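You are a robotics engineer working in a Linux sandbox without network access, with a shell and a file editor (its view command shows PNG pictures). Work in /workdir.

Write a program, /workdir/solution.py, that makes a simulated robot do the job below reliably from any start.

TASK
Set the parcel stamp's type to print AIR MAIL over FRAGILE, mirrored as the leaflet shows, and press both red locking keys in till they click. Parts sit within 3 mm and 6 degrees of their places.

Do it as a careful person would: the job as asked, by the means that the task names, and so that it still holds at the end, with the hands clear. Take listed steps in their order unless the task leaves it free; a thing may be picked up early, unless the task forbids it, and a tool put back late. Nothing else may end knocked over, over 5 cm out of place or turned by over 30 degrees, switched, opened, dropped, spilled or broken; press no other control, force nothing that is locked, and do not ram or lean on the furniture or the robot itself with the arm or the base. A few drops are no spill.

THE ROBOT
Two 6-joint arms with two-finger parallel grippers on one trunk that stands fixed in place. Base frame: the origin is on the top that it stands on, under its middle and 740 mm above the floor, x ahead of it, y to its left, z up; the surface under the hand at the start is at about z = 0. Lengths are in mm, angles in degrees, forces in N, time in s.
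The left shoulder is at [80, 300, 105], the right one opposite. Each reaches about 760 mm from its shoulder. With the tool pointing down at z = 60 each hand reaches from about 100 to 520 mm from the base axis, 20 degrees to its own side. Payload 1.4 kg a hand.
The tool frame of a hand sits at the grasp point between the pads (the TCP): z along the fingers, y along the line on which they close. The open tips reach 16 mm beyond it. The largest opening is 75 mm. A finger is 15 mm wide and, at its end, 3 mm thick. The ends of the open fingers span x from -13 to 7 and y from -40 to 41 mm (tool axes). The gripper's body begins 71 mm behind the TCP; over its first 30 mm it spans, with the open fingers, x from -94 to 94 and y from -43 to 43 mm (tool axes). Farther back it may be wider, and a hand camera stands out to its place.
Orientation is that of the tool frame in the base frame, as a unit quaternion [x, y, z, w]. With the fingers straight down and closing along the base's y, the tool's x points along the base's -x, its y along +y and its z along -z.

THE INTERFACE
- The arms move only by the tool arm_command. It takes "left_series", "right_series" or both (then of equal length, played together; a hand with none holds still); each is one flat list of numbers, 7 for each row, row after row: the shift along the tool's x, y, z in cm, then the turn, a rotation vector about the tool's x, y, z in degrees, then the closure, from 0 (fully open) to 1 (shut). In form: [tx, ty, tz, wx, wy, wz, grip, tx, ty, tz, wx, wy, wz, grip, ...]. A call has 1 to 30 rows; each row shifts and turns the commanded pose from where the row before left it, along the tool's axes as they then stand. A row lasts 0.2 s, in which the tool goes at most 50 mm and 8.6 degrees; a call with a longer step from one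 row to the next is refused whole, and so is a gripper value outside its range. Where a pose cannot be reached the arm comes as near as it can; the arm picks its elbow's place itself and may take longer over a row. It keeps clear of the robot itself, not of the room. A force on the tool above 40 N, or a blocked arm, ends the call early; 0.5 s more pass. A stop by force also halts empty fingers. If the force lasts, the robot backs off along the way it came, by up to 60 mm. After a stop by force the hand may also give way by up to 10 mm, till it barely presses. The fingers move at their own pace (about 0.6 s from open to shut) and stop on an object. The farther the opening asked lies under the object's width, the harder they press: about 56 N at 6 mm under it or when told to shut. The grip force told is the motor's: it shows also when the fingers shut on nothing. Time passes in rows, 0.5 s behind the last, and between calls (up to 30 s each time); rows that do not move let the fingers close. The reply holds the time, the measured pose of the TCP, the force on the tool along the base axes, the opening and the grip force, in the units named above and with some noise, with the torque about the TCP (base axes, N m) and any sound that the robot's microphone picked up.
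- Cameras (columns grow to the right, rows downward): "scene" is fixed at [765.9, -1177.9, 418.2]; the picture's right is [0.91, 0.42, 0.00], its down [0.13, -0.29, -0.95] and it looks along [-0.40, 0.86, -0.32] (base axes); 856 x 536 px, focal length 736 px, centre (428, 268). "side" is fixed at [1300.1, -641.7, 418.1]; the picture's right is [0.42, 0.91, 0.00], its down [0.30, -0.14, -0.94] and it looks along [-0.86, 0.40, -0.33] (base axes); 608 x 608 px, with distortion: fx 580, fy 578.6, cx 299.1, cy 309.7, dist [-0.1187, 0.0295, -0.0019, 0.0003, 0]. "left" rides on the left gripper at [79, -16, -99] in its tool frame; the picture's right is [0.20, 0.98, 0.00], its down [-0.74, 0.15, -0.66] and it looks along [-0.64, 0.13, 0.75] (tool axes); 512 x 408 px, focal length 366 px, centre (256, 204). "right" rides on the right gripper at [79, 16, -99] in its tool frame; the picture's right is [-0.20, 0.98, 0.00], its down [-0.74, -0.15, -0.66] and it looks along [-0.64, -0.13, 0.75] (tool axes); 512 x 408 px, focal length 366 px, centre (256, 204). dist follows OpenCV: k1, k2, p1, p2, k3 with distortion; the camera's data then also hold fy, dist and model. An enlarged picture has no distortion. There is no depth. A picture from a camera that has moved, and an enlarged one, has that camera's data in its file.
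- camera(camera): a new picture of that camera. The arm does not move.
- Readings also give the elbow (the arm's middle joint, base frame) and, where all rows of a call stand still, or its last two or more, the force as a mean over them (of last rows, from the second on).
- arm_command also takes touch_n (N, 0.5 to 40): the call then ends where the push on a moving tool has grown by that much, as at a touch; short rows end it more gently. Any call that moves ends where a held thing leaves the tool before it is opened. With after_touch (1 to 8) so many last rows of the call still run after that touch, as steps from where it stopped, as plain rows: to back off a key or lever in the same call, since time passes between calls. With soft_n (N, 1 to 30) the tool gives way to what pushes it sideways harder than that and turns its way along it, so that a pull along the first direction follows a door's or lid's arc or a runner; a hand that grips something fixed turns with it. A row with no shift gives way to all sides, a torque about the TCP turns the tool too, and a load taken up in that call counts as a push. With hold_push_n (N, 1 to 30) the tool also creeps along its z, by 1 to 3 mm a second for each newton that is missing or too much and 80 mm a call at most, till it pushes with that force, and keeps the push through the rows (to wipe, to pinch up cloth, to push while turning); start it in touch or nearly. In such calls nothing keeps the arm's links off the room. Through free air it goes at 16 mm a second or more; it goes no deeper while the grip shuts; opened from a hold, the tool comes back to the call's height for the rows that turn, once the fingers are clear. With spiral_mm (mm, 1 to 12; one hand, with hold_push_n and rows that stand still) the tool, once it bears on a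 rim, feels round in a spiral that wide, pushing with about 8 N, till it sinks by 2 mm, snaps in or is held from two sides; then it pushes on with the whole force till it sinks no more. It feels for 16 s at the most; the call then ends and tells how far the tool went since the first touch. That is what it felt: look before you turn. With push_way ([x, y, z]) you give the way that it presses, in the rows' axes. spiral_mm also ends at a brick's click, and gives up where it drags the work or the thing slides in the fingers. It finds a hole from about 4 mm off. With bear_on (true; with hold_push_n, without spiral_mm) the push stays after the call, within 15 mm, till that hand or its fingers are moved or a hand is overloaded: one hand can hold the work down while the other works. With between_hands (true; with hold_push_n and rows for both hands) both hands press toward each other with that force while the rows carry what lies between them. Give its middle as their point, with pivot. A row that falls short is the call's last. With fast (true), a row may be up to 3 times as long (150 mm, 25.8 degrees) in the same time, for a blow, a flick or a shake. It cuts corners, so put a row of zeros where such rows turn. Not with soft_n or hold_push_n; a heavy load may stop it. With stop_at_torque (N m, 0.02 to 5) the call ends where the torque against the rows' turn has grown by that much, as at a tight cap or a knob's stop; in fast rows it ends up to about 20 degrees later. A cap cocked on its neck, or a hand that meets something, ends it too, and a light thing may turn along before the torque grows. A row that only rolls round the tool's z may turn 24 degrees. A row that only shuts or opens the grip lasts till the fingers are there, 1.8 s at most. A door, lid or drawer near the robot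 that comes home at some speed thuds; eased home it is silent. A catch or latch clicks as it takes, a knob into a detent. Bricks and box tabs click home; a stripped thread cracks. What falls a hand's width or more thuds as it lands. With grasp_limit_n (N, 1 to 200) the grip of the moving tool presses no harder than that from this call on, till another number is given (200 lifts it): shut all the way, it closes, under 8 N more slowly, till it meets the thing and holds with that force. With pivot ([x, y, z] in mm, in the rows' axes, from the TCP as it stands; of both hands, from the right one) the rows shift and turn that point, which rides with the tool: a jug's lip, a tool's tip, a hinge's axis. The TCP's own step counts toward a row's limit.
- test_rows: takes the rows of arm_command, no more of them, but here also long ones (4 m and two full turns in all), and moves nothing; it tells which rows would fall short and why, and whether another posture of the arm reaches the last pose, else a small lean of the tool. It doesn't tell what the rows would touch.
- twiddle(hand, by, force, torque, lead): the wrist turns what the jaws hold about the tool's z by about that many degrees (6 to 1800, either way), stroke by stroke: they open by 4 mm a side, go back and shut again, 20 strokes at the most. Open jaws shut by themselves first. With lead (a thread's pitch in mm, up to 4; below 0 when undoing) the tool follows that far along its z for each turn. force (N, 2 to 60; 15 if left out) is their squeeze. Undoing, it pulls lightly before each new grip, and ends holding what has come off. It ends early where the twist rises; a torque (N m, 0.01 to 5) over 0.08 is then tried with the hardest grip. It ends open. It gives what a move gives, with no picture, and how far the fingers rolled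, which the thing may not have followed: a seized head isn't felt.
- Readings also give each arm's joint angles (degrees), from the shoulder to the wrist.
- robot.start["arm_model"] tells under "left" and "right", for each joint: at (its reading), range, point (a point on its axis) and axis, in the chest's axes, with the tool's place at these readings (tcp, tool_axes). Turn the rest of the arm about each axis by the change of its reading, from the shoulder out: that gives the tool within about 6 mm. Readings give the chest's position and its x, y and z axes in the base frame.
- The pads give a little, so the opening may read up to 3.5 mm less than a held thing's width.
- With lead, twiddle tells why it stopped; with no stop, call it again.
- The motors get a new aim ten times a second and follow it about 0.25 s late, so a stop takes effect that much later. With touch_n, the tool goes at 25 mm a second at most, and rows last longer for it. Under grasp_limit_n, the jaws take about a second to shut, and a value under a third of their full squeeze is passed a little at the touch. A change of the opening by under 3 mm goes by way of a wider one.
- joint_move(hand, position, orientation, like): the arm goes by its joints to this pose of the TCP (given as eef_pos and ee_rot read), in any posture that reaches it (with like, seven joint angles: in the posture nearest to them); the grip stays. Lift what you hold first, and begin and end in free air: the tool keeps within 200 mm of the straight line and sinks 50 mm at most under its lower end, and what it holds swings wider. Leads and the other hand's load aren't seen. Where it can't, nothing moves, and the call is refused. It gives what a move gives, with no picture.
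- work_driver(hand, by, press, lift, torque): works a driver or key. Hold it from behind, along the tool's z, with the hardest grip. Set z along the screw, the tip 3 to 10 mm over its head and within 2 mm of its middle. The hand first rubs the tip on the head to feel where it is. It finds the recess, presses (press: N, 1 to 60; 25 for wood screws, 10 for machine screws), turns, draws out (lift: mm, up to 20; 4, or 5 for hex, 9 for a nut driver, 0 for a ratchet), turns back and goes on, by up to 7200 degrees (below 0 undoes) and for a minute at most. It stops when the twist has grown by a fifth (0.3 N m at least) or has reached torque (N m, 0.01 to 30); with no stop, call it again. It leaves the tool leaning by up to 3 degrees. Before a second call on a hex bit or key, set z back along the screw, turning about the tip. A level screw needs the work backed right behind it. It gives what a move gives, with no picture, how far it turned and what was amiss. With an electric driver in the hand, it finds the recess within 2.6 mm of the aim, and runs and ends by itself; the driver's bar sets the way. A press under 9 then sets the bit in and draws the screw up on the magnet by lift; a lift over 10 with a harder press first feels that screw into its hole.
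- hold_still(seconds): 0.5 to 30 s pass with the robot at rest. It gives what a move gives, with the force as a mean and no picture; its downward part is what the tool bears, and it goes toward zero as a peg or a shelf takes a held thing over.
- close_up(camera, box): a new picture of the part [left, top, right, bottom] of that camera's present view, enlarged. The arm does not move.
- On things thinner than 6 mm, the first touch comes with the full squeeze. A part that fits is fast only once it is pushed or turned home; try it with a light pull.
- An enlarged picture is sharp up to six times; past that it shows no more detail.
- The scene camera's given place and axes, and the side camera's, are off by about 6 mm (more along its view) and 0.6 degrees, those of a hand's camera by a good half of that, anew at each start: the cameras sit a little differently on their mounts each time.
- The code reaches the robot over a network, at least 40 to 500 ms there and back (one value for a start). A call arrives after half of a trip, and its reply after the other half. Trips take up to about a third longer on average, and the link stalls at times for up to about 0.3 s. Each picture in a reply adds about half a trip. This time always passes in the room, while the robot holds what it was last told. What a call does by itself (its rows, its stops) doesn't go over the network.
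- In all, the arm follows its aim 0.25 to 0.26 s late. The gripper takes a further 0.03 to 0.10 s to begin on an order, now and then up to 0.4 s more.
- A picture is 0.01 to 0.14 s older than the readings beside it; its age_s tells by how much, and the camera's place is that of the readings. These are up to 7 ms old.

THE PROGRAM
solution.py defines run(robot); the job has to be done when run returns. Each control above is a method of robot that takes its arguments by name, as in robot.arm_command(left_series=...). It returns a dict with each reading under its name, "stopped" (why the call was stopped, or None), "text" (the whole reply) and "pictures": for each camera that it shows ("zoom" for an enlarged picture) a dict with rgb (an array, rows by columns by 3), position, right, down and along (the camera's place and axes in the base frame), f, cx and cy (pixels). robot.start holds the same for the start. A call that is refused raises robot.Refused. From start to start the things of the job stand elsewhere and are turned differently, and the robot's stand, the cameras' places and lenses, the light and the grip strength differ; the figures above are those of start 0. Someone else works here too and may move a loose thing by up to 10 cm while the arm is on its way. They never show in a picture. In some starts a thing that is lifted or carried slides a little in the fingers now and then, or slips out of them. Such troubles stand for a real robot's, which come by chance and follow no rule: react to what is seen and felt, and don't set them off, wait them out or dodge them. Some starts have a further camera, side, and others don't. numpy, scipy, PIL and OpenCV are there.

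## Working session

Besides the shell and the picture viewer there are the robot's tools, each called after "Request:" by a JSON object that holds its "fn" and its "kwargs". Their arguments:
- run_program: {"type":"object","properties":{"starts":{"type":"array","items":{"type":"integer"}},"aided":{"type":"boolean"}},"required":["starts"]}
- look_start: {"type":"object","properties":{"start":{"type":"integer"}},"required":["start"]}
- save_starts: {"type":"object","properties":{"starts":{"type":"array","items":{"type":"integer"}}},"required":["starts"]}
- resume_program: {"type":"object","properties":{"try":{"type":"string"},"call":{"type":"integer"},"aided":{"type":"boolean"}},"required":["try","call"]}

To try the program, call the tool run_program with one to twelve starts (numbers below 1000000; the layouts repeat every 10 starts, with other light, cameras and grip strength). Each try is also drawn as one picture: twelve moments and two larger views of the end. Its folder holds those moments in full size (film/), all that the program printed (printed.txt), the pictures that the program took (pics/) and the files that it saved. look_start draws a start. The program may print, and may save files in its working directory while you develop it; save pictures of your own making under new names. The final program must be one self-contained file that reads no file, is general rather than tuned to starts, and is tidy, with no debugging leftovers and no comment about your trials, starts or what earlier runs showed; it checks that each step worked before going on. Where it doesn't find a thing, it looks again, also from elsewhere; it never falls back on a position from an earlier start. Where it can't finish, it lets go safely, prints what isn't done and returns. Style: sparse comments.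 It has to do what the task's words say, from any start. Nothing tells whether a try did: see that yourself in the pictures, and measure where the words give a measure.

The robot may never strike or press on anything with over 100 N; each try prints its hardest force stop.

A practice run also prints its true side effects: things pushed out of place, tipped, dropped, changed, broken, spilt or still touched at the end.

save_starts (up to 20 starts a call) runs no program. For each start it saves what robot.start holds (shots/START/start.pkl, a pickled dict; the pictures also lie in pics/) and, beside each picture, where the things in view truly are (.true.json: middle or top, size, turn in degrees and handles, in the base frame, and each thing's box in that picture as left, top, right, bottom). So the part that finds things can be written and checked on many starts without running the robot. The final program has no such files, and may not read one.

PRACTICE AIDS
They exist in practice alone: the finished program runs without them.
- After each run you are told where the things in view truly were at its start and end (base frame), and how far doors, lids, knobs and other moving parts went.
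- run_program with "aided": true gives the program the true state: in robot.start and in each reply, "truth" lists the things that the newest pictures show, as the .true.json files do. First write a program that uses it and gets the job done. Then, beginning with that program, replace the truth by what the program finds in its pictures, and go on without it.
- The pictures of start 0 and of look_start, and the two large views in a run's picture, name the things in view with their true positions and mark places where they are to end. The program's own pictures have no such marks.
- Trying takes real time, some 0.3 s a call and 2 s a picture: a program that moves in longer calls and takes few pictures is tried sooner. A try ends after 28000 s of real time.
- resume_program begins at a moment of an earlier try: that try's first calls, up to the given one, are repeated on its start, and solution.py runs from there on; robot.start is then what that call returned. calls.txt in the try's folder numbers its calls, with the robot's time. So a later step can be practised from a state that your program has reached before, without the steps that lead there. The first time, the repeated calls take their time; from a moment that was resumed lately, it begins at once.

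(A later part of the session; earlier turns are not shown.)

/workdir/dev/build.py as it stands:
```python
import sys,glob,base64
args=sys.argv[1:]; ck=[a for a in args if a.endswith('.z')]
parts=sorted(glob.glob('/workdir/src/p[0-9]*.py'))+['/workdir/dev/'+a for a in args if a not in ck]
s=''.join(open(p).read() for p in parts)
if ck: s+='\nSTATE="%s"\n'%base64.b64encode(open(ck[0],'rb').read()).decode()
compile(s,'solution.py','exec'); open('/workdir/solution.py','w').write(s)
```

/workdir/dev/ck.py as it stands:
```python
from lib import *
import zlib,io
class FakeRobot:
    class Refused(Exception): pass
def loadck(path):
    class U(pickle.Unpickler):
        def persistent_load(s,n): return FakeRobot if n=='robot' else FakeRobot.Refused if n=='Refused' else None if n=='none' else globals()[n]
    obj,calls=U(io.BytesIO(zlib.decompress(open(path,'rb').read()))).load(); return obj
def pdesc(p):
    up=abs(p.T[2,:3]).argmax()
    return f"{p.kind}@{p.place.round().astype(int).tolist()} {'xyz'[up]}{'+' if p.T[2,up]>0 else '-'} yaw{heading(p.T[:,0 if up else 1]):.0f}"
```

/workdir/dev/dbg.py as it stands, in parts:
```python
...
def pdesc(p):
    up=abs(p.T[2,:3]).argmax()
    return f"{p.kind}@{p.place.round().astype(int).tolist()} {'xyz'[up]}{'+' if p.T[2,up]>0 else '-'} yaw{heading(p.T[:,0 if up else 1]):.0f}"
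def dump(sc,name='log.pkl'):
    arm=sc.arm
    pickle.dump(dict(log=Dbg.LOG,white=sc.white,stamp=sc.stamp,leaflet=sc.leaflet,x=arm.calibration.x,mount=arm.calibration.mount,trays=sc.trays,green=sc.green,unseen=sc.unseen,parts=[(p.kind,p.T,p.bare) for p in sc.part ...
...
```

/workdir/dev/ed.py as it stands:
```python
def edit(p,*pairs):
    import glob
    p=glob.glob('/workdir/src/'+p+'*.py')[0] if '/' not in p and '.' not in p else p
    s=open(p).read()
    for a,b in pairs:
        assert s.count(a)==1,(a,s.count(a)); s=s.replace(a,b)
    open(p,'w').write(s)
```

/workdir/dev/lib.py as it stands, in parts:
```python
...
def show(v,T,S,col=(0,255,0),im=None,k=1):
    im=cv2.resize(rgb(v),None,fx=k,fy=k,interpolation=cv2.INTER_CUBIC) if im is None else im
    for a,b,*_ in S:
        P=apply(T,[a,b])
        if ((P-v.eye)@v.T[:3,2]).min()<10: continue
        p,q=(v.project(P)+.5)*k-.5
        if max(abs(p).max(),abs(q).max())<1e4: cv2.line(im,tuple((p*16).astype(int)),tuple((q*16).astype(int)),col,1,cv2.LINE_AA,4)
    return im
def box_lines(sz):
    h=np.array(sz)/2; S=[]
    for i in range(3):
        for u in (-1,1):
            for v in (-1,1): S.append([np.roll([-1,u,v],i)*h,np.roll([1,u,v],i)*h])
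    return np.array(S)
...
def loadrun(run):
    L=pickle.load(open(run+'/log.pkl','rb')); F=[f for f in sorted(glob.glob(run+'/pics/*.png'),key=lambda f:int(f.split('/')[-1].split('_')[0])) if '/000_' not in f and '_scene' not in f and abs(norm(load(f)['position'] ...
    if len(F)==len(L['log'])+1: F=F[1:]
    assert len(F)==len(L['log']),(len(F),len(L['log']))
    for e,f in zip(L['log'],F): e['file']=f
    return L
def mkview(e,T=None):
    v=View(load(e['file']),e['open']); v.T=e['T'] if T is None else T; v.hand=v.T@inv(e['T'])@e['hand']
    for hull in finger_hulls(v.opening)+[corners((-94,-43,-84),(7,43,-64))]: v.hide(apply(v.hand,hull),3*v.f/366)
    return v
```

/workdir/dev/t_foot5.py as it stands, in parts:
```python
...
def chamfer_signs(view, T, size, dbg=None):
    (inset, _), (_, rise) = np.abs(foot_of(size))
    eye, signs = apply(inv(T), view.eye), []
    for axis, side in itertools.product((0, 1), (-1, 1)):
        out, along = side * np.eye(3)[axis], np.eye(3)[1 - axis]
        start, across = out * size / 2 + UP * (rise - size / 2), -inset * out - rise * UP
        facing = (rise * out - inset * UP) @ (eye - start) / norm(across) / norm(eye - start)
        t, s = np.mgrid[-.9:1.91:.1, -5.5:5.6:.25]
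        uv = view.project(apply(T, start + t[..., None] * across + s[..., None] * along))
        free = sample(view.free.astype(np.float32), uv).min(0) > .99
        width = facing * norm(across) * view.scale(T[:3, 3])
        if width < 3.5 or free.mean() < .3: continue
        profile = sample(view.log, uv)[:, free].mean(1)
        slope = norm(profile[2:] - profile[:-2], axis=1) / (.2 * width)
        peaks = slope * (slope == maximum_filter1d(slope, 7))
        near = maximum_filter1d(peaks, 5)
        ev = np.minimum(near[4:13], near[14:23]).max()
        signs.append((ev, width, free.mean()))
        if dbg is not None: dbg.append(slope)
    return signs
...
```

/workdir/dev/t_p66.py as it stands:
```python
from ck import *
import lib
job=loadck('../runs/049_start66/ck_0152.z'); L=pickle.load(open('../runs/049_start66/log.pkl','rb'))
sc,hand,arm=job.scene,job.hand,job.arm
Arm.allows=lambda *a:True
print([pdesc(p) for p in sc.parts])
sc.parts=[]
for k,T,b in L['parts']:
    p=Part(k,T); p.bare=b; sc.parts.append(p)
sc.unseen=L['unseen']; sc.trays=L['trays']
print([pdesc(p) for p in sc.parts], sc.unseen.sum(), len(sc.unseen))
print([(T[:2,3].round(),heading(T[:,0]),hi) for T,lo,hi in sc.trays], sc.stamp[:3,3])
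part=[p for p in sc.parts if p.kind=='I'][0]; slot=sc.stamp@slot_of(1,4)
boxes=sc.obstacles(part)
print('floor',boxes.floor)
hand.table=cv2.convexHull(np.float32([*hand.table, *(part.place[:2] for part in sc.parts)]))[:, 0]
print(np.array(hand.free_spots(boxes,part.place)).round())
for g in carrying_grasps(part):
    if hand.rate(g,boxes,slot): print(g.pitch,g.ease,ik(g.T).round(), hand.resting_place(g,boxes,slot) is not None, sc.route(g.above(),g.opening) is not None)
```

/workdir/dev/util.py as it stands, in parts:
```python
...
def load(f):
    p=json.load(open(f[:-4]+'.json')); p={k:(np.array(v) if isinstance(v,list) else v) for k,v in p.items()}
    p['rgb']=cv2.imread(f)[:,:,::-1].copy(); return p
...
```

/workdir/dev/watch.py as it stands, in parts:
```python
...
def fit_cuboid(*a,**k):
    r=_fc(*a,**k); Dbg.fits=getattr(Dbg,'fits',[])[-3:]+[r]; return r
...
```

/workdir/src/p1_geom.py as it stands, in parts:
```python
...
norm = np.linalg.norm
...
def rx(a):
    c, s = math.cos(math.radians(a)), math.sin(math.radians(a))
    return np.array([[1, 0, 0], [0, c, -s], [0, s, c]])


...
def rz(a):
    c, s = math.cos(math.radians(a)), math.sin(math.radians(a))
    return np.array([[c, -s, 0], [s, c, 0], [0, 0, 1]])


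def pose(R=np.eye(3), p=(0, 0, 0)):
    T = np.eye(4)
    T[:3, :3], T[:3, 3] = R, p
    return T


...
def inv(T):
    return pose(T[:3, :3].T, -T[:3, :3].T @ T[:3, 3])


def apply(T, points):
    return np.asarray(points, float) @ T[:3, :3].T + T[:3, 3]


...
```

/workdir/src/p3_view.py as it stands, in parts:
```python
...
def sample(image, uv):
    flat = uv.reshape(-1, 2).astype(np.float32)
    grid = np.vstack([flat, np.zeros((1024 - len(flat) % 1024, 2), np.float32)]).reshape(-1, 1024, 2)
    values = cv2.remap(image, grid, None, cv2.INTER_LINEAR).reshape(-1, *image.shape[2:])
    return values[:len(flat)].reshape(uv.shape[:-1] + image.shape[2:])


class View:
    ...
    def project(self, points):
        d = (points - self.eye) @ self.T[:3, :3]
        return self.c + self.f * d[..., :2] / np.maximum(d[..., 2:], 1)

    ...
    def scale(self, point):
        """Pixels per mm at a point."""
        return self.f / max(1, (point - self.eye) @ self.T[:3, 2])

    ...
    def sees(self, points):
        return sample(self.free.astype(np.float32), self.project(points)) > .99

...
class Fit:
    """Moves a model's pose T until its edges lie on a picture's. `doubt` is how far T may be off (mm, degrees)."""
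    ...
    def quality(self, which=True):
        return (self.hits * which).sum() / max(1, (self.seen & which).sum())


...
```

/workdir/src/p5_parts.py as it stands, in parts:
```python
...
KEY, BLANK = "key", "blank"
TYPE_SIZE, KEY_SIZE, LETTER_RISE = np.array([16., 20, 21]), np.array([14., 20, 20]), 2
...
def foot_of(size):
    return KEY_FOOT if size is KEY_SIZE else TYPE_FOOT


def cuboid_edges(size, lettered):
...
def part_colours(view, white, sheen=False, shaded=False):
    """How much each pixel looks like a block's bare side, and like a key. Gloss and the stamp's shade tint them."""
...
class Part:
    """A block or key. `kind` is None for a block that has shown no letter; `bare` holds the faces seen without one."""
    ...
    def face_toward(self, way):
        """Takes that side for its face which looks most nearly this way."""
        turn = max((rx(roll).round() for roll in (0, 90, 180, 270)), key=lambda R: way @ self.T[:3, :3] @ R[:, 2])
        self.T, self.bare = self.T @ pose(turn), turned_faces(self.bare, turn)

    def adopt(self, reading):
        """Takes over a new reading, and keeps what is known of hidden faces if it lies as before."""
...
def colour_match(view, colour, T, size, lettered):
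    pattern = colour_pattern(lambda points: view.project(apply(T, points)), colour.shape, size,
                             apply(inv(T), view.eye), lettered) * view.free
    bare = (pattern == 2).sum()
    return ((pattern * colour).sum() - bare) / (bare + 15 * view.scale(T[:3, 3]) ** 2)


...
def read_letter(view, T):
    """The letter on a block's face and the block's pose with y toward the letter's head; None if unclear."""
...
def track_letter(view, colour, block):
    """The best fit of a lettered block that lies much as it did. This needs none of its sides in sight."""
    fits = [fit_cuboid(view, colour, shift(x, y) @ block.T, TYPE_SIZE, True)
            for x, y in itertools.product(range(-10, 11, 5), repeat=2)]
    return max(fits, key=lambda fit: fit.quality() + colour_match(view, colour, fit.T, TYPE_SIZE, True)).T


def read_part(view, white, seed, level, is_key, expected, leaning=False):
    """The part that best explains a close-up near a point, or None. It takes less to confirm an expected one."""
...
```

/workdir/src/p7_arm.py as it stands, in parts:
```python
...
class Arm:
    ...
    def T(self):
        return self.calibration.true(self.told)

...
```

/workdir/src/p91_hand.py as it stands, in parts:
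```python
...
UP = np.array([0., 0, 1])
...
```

```bash
cd /workdir/dev; cat > t_foot7.py <<'E'
from t_foot5 import *
A=[]
for s in (50,64,69):
    run=f'../runs/050_start{s}'; L=loadrun(run)
    for d in pickle.load(open(run+'/feet.pkl','rb')):
        if d['kind'] not in (KEY,BLANK) or norm(d['T'][:3,3])<50: continue
        e=L['log'][d['n']-1]; v=mkview(e); p=Part(d['kind'],d['T'])
        colour=part_colours(v,L['white'],p.bottom<30)[p.kind==KEY]; row=[]
        for roll in (0,90,180,270):
            fit=fit_cuboid(v,colour,p.T@pose(rx(roll)),p.size,False)
            row.append((fit.T,fit.quality(),chamfer_signs(v,fit.T,p.size)))
        way=(v.eye-p.place)/norm(v.eye-p.place)
        print(s,d['n'],pdesc(p).split()[0][:3],pdesc(p).split()[-2],'x%.1f'%abs(way@p.T[:3,0]),' | '.join('%.2f '%r[1]+','.join('%.0f'%(s[0]*1000) for s in r[2]) for r in row))
        A.append(dict(run=f'050_start{s}',n=d['n'],kind=d['kind'],e=e,white=L['white'],T=d['T']))
pickle.dump(A,open('foot3.pkl','wb'))
E
OMP_NUM_THREADS=1 python3 t_foot7.py
```

```text
50 72 bla z+ x0.9 0.62 0 | 0.38 4 | 0.62 0 | 0.36 9
50 128 key z+ x0.6 0.98  | 0.83 7,0 | 0.95 5,0 | 0.82 10,4
50 129 key z+ x0.5 0.98  | 0.83 0,3 | 0.98 2,0,0 | 0.83 13,0
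50 130 key z+ x0.1 0.93 0 | 0.69  | 0.86 9,12 | 0.87 12,0,12
50 131 key z+ x0.1 0.85  | 0.73  | 0.83 10,4 | 0.82 13,3
50 132 key z+ x0.6 0.97  | 0.81 8,2 | 0.97 5,0,0 | 0.82 0,3
50 133 key z+ x0.1 0.81  | 0.70 0,5 | 0.71 2,3,6 | 0.62 0
50 134 key z+ x0.6 0.97  | 0.82 10,0 | 0.95 0,0,0 | 0.82 12,5
50 140 key z+ x0.8 0.90 78 | 0.75 5,7 | 0.79 8,60 | 0.76 7,15
50 141 key z+ x0.6 0.90  | 0.71 0,0 | 0.85 3,0,0 | 0.74 12,3
50 142 key z+ x0.8 0.88  | 0.75 6,0 | 0.78 6,0 | 0.73 10,0
50 143 key z+ x0.8 0.91 85 | 0.84 4,0 | 0.81 5,0 | 0.67 9,0
50 144 key z+ x0.9 0.84 110 | 0.81 4,0 | 0.76 6,154 | 0.71 0
50 145 key z+ x0.1 0.74  | 0.81 0,7 | 0.69 0,4,7 | 0.61 2
50 146 key z+ x0.9 0.85 100 | 0.93 3,0 | 0.79 6 | 0.76 6
50 152 key x- x0.4 0.98 73,171,189 | 0.80 11,0 | 0.96  | 0.78 20,0
50 153 key x- x0.5 0.97 72,182,229 | 0.64 0,22 | 0.95  | 0.65 16,0
50 154 key x- x0.8 0.95 43,239 | 0.80 9,0 | 0.84 0 | 0.67 15,35
50 155 key x- x0.7 0.94 86,262,254 | 0.78 2,36 | 0.94  | 0.78 8,0
50 156 key x- x0.3 0.98 112,0,145 | 0.76 112 | 0.87  | 0.75 0
50 157 key x- x0.5 0.97 75,197,211 | 0.64 10,0 | 0.93  | 0.65 0,0
50 158 key x- x0.6 0.96 104,255,241 | 0.79 8,24 | 0.92  | 0.77 6,26
50 164 key x- x0.6 0.91 92,0,182 | 0.74 0,0 | 0.91  | 0.74 0,25
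50 165 key x- x0.7 0.99  | 0.67 5,9 | 0.99 6,0,40 | 0.67 7,8
50 166 key x- x0.8 0.92 47,244 | 0.83 4,0 | 0.86 0 | 0.70 13,40
50 167 key x- x0.7 0.99 42,14 | 0.81  | 0.97 16,0 | 0.80 4,46,0
50 168 key x- x0.3 0.99 20 | 0.94  | 0.90 8 | 0.96 7,27,28
50 169 key x- x0.8 0.92 48,248 | 0.75 0,205 | 0.75 8 | 0.67 5,65
50 170 key x- x0.6 0.91  | 0.58 14,8 | 0.87 4,0,0 | 0.71 0,9
64 75 bla z+ x0.9 0.95 140 | 0.70 1 | 0.86 0 | 0.70 0
64 76 bla z+ x0.9 0.96 146 | 0.71 0 | 0.91 4 | 0.71 9,10
64 77 bla z+ x0.9 0.95 143 | 0.70 0 | 0.90 19 | 0.70 6
64 78 bla z+ x0.9 0.96 142 | 0.71 6 | 0.89 4 | 0.71 0
64 79 bla z+ x0.9 0.95 147 | 0.70 4 | 0.88 20 | 0.70 10
64 80 bla z+ x0.9 0.96 149 | 0.71 4 | 0.89 3 | 0.71 9
64 93 key z+ x0.6 0.91  | 0.73 7,0 | 0.87 6,0 | 0.75 10,4
64 94 key z+ x0.7 0.88  | 0.69 7,4 | 0.75 4,0 | 0.71 8,0
64 95 key z+ x0.9 0.93 140 | 0.75 4,0 | 0.79 0,0 | 0.77 8,0
64 96 key z+ x0.1 0.82  | 0.79 21,3 | 0.79 0,3,3 | 0.74 0
64 97 key z+ x0.1 0.75  | 0.66  | 0.71 0,9 | 0.83 0,8
64 98 key z+ x0.1 0.79  | 0.67 0 | 0.75 6,0,7 | 0.70 0,5
64 99 key z+ x0.9 0.93 149 | 0.76 4,0 | 0.80 0 | 0.70 6
64 105 key z+ x0.8 0.87 97 | 0.69 0,11 | 0.69 9,0 | 0.71 11,13
64 106 key z+ x0.6 0.89  | 0.70 11,6 | 0.84 2,0,0 | 0.73 0,4
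64 107 key z+ x0.9 0.81 179 | 0.93 4,0 | 0.85 9,0 | 0.76 4
64 108 key z+ x0.9 0.86 177 | 0.73 3,12 | 0.67 4,0 | 0.70 6,0
64 109 key z+ x0.8 0.84 101 | 0.73 3,8 | 0.63 7,0 | 0.69 6,7
64 110 key z+ x0.9 0.88 182 | 0.73 3,88 | 0.68 7 | 0.64 6
64 111 key z+ x0.2 0.82 127 | 0.80 5,0,5 | 0.60 7 | 0.82 
64 117 key y+ x0.9 0.99 21,0 | 0.89 4 | 0.89 4 | 0.97 49
64 118 key y+ x0.7 0.99 21,47 | 0.81 4,40,0 | 0.97 0,5 | 0.81 
64 119 key x- x0.8 0.61 0 | 0.71 22,28 | 0.85 5,0 | 0.64 17
64 120 key z- x0.0 1.00 11,17,0 | 0.99  | 0.90  | 1.00 0,0,0
64 122 key z- x0.9 0.84 4 | 0.89 20,37 | 0.81 45 | 0.88 5,0
64 123 key z- x0.6 0.79 7,0,24 | 0.99 24,29 | 0.80  | 0.96 0,19
64 129 key z- x0.7 0.82 0,0 | 0.88 17,22 | 0.79  | 0.83 4,0
64 130 key z- x0.7 0.79 3,0 | 0.98 16,20 | 0.80  | 0.94 2,0
64 131 key z- x0.9 0.90 2 | 0.87 20,84 | 0.79 34 | 0.87 7,0
64 132 key z- x0.9 0.90 3 | 0.91 19,58 | 0.82 0 | 0.89 0,0
64 133 key z- x0.1 0.75 5 | 0.98  | 0.79 59 | 0.96 12,5,4
64 134 key z- x0.1 0.79 4 | 0.99  | 0.83 67 | 0.99 9,4,4
64 135 key z- x0.1 0.56 10,6 | 0.81  | 0.66 53 | 0.78 23,0,5
69 69 bla z+ x0.9 0.94  | 0.70 0,0 | 0.82 2 | 0.70 0
69 70 bla z+ x0.6 0.94  | 0.70 0 | 0.92 1,2 | 0.70 0,0
69 71 bla z+ x0.8 0.94  | 0.70 54,8 | 0.94 0 | 0.70 0,4
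69 72 bla z+ x0.5 0.94  | 0.74 0 | 0.92 2,3 | 0.70 0,0
69 73 bla z+ x0.6 0.93  | 0.78 0,0 | 0.94 8,8 | 0.64 23,4
69 74 bla z+ x0.8 0.94  | 0.70 50,0 | 0.94 1 | 0.70 12,0
69 82 bla z+ x0.6 0.93  | 0.78 11,4 | 0.94 12,0 | 0.78 18,3
69 83 bla z+ x0.8 0.95  | 0.69 3 | 0.81 6 | 0.70 67,8
69 84 bla z+ x0.6 0.94  | 0.79 0,6 | 0.94 0,10 | 0.76 15,0
69 85 bla z+ x0.5 0.95  | 0.80 22,4 | 0.95 0,0 | 0.80 2
69 86 bla z+ x0.8 0.95  | 0.70 6,12 | 0.92 7 | 0.70 0,4
69 87 bla z+ x0.1 0.95  | 0.95 0 | 0.95 8,1 | 0.95 
69 88 bla z+ x0.1 0.95  | 0.95 0,5 | 0.95 0 | 0.95 
69 94 bla y+ x0.8 0.95 36,33 | 0.60 5,0 | 0.95 17 | 0.81 
69 95 bla y+ x0.7 0.95 35,27 | 0.70 0,15 | 0.95 7,0 | 0.84 
69 96 bla y+ x0.6 0.95 43,26 | 0.70 0,7 | 0.95 0 | 0.91 
69 97 bla y+ x0.1 0.95  | 0.95 0,0 | 0.95 0,0 | 0.95 
69 98 bla y+ x0.1 0.94 60,19 | 0.92 6,0 | 0.82  | 0.81 
69 99 bla y+ x0.1 0.95  | 0.95 5,5 | 0.95 26,6 | 0.95 
69 100 bla y+ x0.2 0.95 42,79 | 0.80 0 | 0.93  | 0.84 157
69 106 bla z- x0.6 0.94 52,74 | 0.76 7 | 0.83  | 0.83 0,86
69 107 bla z- x0.7 0.95 0,55 | 0.75 0 | 0.86  | 0.75 26,52
69 108 bla z- x0.7 0.94 44,0 | 0.73 0 | 0.86  | 0.76 6,84
69 109 bla z- x0.2 0.92 17,40 | 0.88  | 0.86  | 0.64 26,7
69 110 bla z- x0.4 0.91 0,70 | 0.90 9,70 | 0.78  | 0.77 
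69 111 bla z- x0.3 0.94 24,60 | 0.77 0,0 | 0.84  | 0.87 
69 112 bla z- x0.6 0.95 51,88 | 0.81 0 | 0.89  | 0.80 0,0
69 113 key z+ x0.9 0.91 131 | 0.82 8 | 0.76 9 | 0.84 5,0
69 114 key z+ x0.6 0.95  | 0.79 21,4 | 0.93 2,0,0 | 0.81 12,5
69 115 key z+ x0.8 0.94 0 | 0.76 9,9 | 0.77 8,95 | 0.77 5,9
69 116 key z+ x0.7 0.86  | 0.70 14,0 | 0.74 12,0 | 0.70 10,0
69 117 key z+ x0.9 0.92 157 | 0.82 6 | 0.79 7 | 0.83 0,0
69 118 key z+ x1.0 0.89 109 | 0.74 7 | 0.75 7 | 0.83 4
69 119 key z+ x0.1 0.89 111 | 0.85  | 0.74 9 | 0.94 12,5,10
69 126 key z+ x0.8 0.99 88 | 0.83 8,7 | 0.94 9,0 | 0.83 8,4
69 127 key z+ x0.5 0.99  | 0.83 17,0 | 0.99 4,0,0 | 0.83 10,3
69 128 key z+ x0.8 0.99  | 0.83 10,10 | 0.91 4,0 | 0.83 6,0
69 129 key z+ x0.9 0.99 160 | 0.82 0,0 | 0.87 4 | 0.83 5,0
69 130 key z+ x1.0 0.95 151 | 0.72 4 | 0.88 5 | 0.95 0
69 131 key z+ x0.5 0.99  | 0.83 14,0 | 0.99 3,0,0 | 0.83 8,5
69 132 key z+ x0.1 0.68 114 | 0.69  | 0.77 0 | 0.79 6,5,8
69 138 key y- x0.8 0.89 22,37 | 0.78 0 | 0.89 3,0 | 0.78 3,38
69 139 key y- x0.5 0.85 17,30 | 0.77  | 0.71 14,0 | 0.81 2,0,0
69 140 key y- x0.9 0.88 23,37 | 0.81 0 | 0.82 5,0 | 0.78 3,42
69 141 key y- x0.1 0.84 20 | 0.73  | 0.78 0,5 | 0.79 0,0,6
69 142 key y- x0.0 0.97 126,296,108 | 0.94 54 | 0.78  | 0.87 0,101
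69 143 key y- x0.1 0.75 235,33 | 0.67  | 0.75 0 | 0.74 15,14,31
69 144 key y- x0.9 0.88 20,0 | 0.86 45 | 0.78 0 | 0.77 6
```

```bash
cd /workdir/dev; cat > t_foot8.py <<'E'
from t_foot5 import *
if not os.path.exists('foot4.pkl'):
    S=[]
    def add(d,T,name):
        v=mkview(d['e']); p=Part(KEY if d['kind']=='key' else BLANK,T); row=[]
        colour=part_colours(v,d['white'],p.bottom<30)[p.kind==KEY]; px=v.scale(p.place)
        for roll in (0,90,180,270):
            fit=Fit(v,p.T@pose(rx(roll)),cuboid_edges(p.size,False),[max(2.5,px*mm) for mm in (2,1.4,1,.7,.5)],1.2,(4,4,4,1,1,3),near=max(.7,.15*px),colour=cv2.GaussianBlur(colour,(0,0),1.5))
            f2=fit_cuboid(v,colour,p.T@pose(rx(roll)),p.size,False)
            row.append((fit.quality(),[s[0] for s in chamfer_signs(v,fit.T,p.size)],f2.quality(),[s[0] for s in chamfer_signs(v,f2.T,p.size)],(p.T@pose(rx(roll)))[2,2]))
        way=(v.eye-p.place)/norm(v.eye-p.place); S.append((name,p.kind,abs(way@p.T[:3,0]),row))
    for d in pickle.load(open('foot3.pkl','rb')):
        T=d['T']
        if d['run'].endswith('64') and d['n'] in (119,120) or d['run'].endswith('50') and d['n']==72: continue
        if d['run'].endswith('64') and d['n']>120: T=T@pose(rx(90))
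        add(d,T,(d['run'],d['n']))
    for d in pickle.load(open('foot2.pkl','rb')):
        p=Part(KEY if d['kind']=='key' else BLANK,d['T'])
        if abs(p.T[2,0])>.5: continue
        p.face_toward(UP); roll=0
        if d['run']=='049_start65' and d['kind']!='key':
            roll={130:90,132:None,134:90,137:180,140:180}.get(d['n'],0)
        elif d['said']!='z+' or d['kind']=='None' or d['run'][-2:]=='41': continue
        if roll is not None: add(d,p.T@pose(rx(roll)),(d['run'],d['n']))
    pickle.dump(S,open('foot4.pkl','wb'))
S=pickle.load(open('foot4.pkl','rb')); print(len(S))
def margins(v,w,o,s,lo,pri):
    M=[]
    for name,k,x,row in S:
        m=[r[2*v]+w*sum(np.clip((e*1000-o)/s,lo,1) for e in r[2*v+1])+pri*(r[4]>.5) for r in row]; M.append(m[0]-max(m[1:]))
    return np.array(M)
X=np.array([s[2] for s in S]); UPR=np.array([s[3][0][4]>.5 for s in S]); res=[]
for a in itertools.product((0,1),(0,.04,.07,.1,.14),(8,12,16),(8,15,30),(-.3,-.6,-1),(0,.04)):
    M=margins(*a); g=X>=.5
    res.append(((M[g&UPR]<.05).mean()+(M[g&~UPR]<.05).mean()+3*(M[g]<-.05).mean(),a,(M[g&UPR]<0).sum(),(g&UPR).sum(),(M[g&~UPR]<0).sum(),(g&~UPR).sum(),(M[g]<-.05).sum(),(M[~g]<-.05).sum(),(~g).sum()))
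res.sort(key=lambda r:r[0])
for r in res[:10]+[r for r in res if r[1][1]==0][:1]: print(np.round(r[0],3),r[1],*r[2:])
M=margins(*res[0][1])
for s,m in zip(S,M):
    if m<.03 and s[2]>=.5: print(s[0],s[1],round(s[2],1),round(m,2),[(round(r[2*res[0][1][0]],2),(np.array(r[2*res[0][1][0]+1])*1000).round().astype(int).tolist()) for r in s[3]])
E
OMP_NUM_THREADS=1 python3 t_foot8.py 2>&1 | sed 's/np.float64//g; s/np.float32//g' | cut -c1-200
```

```text
262
0.037 (0, 0.1, 16, 8, -1, 0.04) 0 159 1 33 0 4 70
0.043 (0, 0.07, 16, 8, -1, 0.04) 0 159 0 33 0 4 70
0.068 (0, 0.1, 16, 8, -0.6, 0.04) 0 159 0 33 0 4 70
0.074 (0, 0.1, 12, 8, -1, 0.04) 1 159 0 33 0 4 70
0.081 (0, 0.04, 16, 8, -1, 0.04) 2 159 0 33 0 3 70
0.081 (0, 0.07, 12, 8, -1, 0.04) 0 159 0 33 0 4 70
0.081 (0, 0.14, 16, 8, -0.6, 0.04) 2 159 1 33 0 4 70
0.086 (0, 0.07, 16, 15, -1, 0.04) 0 159 1 33 0 5 70
0.086 (0, 0.1, 16, 15, -0.6, 0.04) 0 159 1 33 0 4 70
0.087 (0, 0.1, 12, 8, -0.6, 0.04) 2 159 0 33 0 4 70
0.704 (0, 0, 8, 8, -0.3, 0.04) 11 159 3 33 3 3 70
('050_start69', 144) key 0.9 -0.03 [((0.86), [20, 0]), ((0.71), [45]), ((0.66), [0]), ((0.61), [6])]
```

```bash
cd /workdir/dev; cat > /tmp/e2.py <<'E'
import sys; sys.path.insert(0,'/workdir/dev')
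from ed import edit
edit('p1',('from scipy.optimize','from scipy.ndimage import maximum_filter1d\nfrom scipy.optimize'))
edit('p5',
('''def find_foot(view, white, part):''','''def chamfer_signs(view, T, size):
    """Up to 1 for each strip of the foot's chamfer that shows both its edges, down to -1 for each that should."""
    (inset, _), (_, rise) = np.abs(foot_of(size))
    eye, signs = apply(inv(T), view.eye), 0
    t, s = np.mgrid[-.9:1.91:.1, -5.5:5.6:.25][..., None]
    for axis, side in itertools.product((0, 1), (-1, 1)):
        out, along = side * np.eye(3)[axis], np.eye(3)[1 - axis]
        start, across = out * size / 2 + UP * (rise - size / 2), -inset * out - rise * UP
        width = (rise * out - inset * UP) @ (eye - start) / norm(eye - start) * view.scale(T[:3, 3])
        points = apply(T, start + t * across + s * along)
        free = view.sees(points).all(0)
        if width > 3.5 and free.mean() > .3:
            profile = sample(view.log, view.project(points))[:, free].mean(1)
            slope = norm(profile[2:] - profile[:-2], axis=1) / (.2 * width)
            peaks = maximum_filter1d(slope * (slope == maximum_filter1d(slope, 7)), 5)
            signs += np.clip((np.minimum(peaks[4:13], peaks[14:23]).max() - .016) / .008, -1, 1)
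    return signs


def find_foot(view, white, part):'''),
('''        return fit.quality() + .08 * (T is part.T) - .1 * (T[2, 2] < -.5)''',
'''        return fit.quality() + .085 * chamfer_signs(view, fit.T, part.size) + .03 * (T is part.T) + .03 * (T[2, 2] > .5)'''))
edit('p91',('UP = np.array([0., 0, 1])\n',''))
edit('p1',('norm = np.linalg.norm\n','norm = np.linalg.norm\nUP = np.array([0., 0, 1])\n'))
E
python3 /tmp/e2.py; cat > t_foot9.py <<'E'
from ck import *
bad=0;n=0
for d in pickle.load(open('foot3.pkl','rb')):
    T=d['T']
    if d['run'].endswith('64') and d['n'] in (119,120) or d['run'].endswith('50') and d['n']==72: continue
    if d['run'].endswith('64') and d['n']>120: T=T@pose(rx(90))
    v=mkview(d['e']); way=(v.eye-T[:3,3]); 
    if abs(way@T[:3,0])<.5*norm(way): continue
    p=Part(d['kind'],T@pose(rx(90))); R=find_foot(v,d['white'],p); n+=1
    if R[:3,2]@T[:3,2]<.8: bad+=1; print(d['run'],d['n'])
print(bad,n)
# tracked letters
for run,n,k,xyz,yaw in (('049_start61',167,'R',(480,-235,11),-114),('049_start68',208,'I',(490,11,21),152),('049_start68',212,'I',(499,17,11),151),('049_start68',216,'I',(493,20,11),152),('049_start69',149,'F',(278,236,18),100),('049_start69',153,'F',(277,236,17),101),('049_start64',183,'G',(496,-86,13),144),('049_start50',127,'T',(631,-470,20),-45)):
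    L=loadrun('../runs/'+run); v=mkview(L['log'][n-1]); p=Part(k,pose(rz(yaw),xyz)); t=time.time()
    r=read_part(v,L['white'],p.place,max(0,p.bottom),False,p); t=time.time()-t
    if r: p.adopt(r)
    print(run,n,r and pdesc(r),pdesc(p),round(p.T[2,2],3),round(t,2))
E
OMP_NUM_THREADS=1 python3 t_foot9.py; OMP_NUM_THREADS=1 python3 t_p66.py 2>&1 | tail -3
```

```text
050_start69 144
1 79
049_start61 167 R@[482, -235, 11] z+ yaw-113 R@[482, -235, 11] z+ yaw-113 1.0 0.66
049_start68 208 None I@[490, 11, 21] z+ yaw152 1.0 0.65
049_start68 212 None I@[499, 17, 11] z+ yaw151 1.0 0.63
049_start68 216 None I@[493, 20, 11] z+ yaw152 1.0 0.68
049_start69 149 None@[275, 242, 16] y+ yaw101 F@[275, 242, 16] z+ yaw101 0.994 1.11
049_start69 153 None@[275, 236, 18] z+ yaw101 F@[275, 236, 18] z+ yaw101 1.0 0.86
049_start64 183 None@[495, -86, 14] z+ yaw146 G@[495, -86, 14] z+ yaw146 1.0 1.19
049_start50 127 T@[628, -466, 21] z+ yaw-46 T@[628, -466, 21] z+ yaw-46 1.0 1.2
-5 1.6941672283879958 [74. 34. 82. 67. 87. 41.] True True
-5 1.6948544057269732 [75. 34. 83. 67. 87. 42.] True True
-5 1.6485179831640608 [74. 35. 81. 68. 87. 41.] True True
```

```bash
cd /workdir/dev; cat > t_tr.py <<'E'
from ck import *
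ims=[]
for run,n,k,xyz,yaw in (('049_start68',208,'I',(490,11,21),152),('049_start68',212,'I',(499,17,11),151),('049_start68',216,'I',(493,20,11),152)):
    L=loadrun('../runs/'+run); v=mkview(L['log'][n-1]); p=Part(k,pose(rz(yaw),xyz)); col=part_colours(v,L['white'],True)[0]
    T=track_letter(v,col,p); f=fit_cuboid(v,col,T,TYPE_SIZE,True); r=read_letter(v,f.T)
    print(f.T[:3,3],f.quality(),f.seen.mean(),colour_match(v,col,f.T,TYPE_SIZE,True),r and r[0],(v.eye-f.T[:3,3])/norm(v.eye-f.T[:3,3]))
    ims.append(show(v,f.T,box_lines(TYPE_SIZE),im=show(v,p.T,box_lines(TYPE_SIZE),(255,0,0))))
out(ims,3)
E
OMP_NUM_THREADS=1 python3 t_tr.py; grep -E "^\[2(0[6-9]|1[0-9]|2[0-2]) " ../runs/049_start68/notes.txt | cut -c1-130
```

```text
[490.54  13.99  19.43] 0.4571096420288086 1.0 -0.5337555085507172 None [ 0.02 -0.13  0.99]
[490.23   8.58  23.24] 0.9309727928855203 0.9361702127659575 -0.30905673496307795 None [ 0.06 -0.06  1.  ]
[490.18   8.67  22.44] 0.94355660296501 1.0 -0.6999642459798817 I [ 0.04 -0.06  1.  ]
[206 c773 91s] measure True 0.69 [-0.2 -1.1  2.8] -89.43 side+1
[206 c778 91s] slide -0.1 [  0.  -20.2  14.9] F [-1.  2.  1.]
[206 c779 91s] press [ -0.1 -20. ] h 2.63 [ -0.2 -19.6] F 7.9
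[206 c784 91s] push 10.8 went [ 9.4   0.59 -0.23] calls 4 F [ 1. -3.  6.]
[207 c787 91s] measure True 0.65 [ 0.3 -1.   2.9] -89.55 side+1
[207 c787 91s] stands G True [-2.9  0.4  0.1] q 0.67
[207 c787 91s] find I I@[490, 11, 21] z+ yaw152
[207 c788 91s] plan I rank0 final=True b-0.43 p-24>-24 o36 e1.4 look9
[208 c793 91s] reread False I@[490, 11, 21] z+ yaw152 10.8
[208 c793 91s] lose I@[490, 11, 21] z+ yaw152
[209 c794 92s] !! SETBACK the part is not where it was
[209 c795 92s] recover None
[211 c799 92s] find I I@[499, 17, 11] z+ yaw151
[211 c800 92s] plan I rank0 final=True b-0.43 p-24>-24 o36 e1.3 look9
[212 c804 92s] reread False I@[499, 17, 11] z+ yaw151 0.0
[212 c804 92s] lose I@[499, 17, 11] z+ yaw151
[213 c805 92s] !! SETBACK the part is not where it was
[213 c806 92s] recover None
[215 c811 93s] find I I@[493, 20, 11] z+ yaw152
[215 c812 93s] plan I rank0 final=True b-0.43 p-24>-24 o36 e1.4 look9
[216 c816 93s] reread False I@[493, 20, 11] z+ yaw152 0.0
[216 c816 93s] lose I@[493, 20, 11] z+ yaw152
[217 c817 93s] !! SETBACK the part is not where it was
[217 c818 93s] recover None
[219 c823 94s] find I I@[497, 15, 11] z+ yaw151
[219 c824 96s] plan I rank1 final=False b0.00 p25>25 o32 e2.0 look9
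[220 c828 96s] reread True I@[490, 11, 22] z+ yaw152 11.1
[221 c830 97s] plan I rank1 final=False b0.00 p25>25 o32 e2.0 look9
[222 c834 98s] reread True I@[489, 12, 23] z+ yaw152 12.2
```

View /workdir/v/a.png

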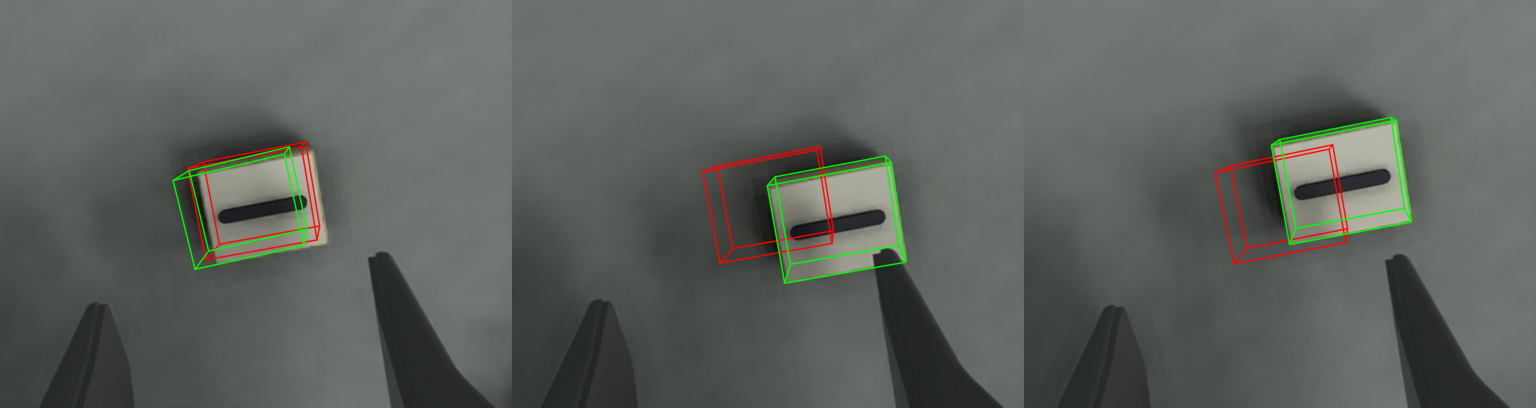

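```bash
cd /workdir/dev; cat > /tmp/e3.py <<'E'
import sys; sys.path.insert(0,'/workdir/dev')
from ed import edit
edit('p5',
('''fit.quality() + colour_match(view, colour, fit.T, TYPE_SIZE, True)).T''','''fit.quality() + max(0, colour_match(view, colour, fit.T, TYPE_SIZE, True))).T'''),
('''[(*rough, 0) for rough''','''[(*rough, False) for rough'''),
('''expected), True, .15))
    for T, lettered, bonus in poses:''','''expected), True, True))
    for T, lettered, tracked in poses:'''),
('''        score = fit.quality() + colour_match(view, colour, fit.T, size, lettered) + (.25 if letter else -.1 * lettered)
        score += bonus
''','''        match = colour_match(view, colour, fit.T, size, lettered)
        score = fit.quality() + (max(0, match) + .15 if tracked else match) + (.25 if letter else -.1 * lettered)
'''))
E
python3 /tmp/e3.py; OMP_NUM_THREADS=1 python3 t_foot9.py | tail -8; python3 build.py dbg.py watch.py
```

```text
049_start61 167 R@[482, -235, 11] z+ yaw-113 R@[482, -235, 11] z+ yaw-113 1.0 0.57
049_start68 208 I@[489, 10, 23] z+ yaw152 I@[489, 10, 23] z+ yaw152 1.0 0.56
049_start68 212 None@[490, 9, 23] z+ yaw151 I@[490, 9, 23] z+ yaw151 1.0 0.56
049_start68 216 I@[490, 9, 22] z+ yaw151 I@[490, 9, 22] z+ yaw151 1.0 0.47
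049_start69 149 None@[275, 242, 16] y+ yaw101 F@[275, 242, 16] z+ yaw101 0.994 0.92
049_start69 153 None@[275, 236, 18] z+ yaw101 F@[275, 236, 18] z+ yaw101 1.0 0.8
049_start64 183 None@[495, -86, 14] z+ yaw146 G@[495, -86, 14] z+ yaw146 1.0 1.22
049_start50 127 T@[628, -466, 21] z+ yaw-46 T@[628, -466, 21] z+ yaw-46 1.0 1.08
```

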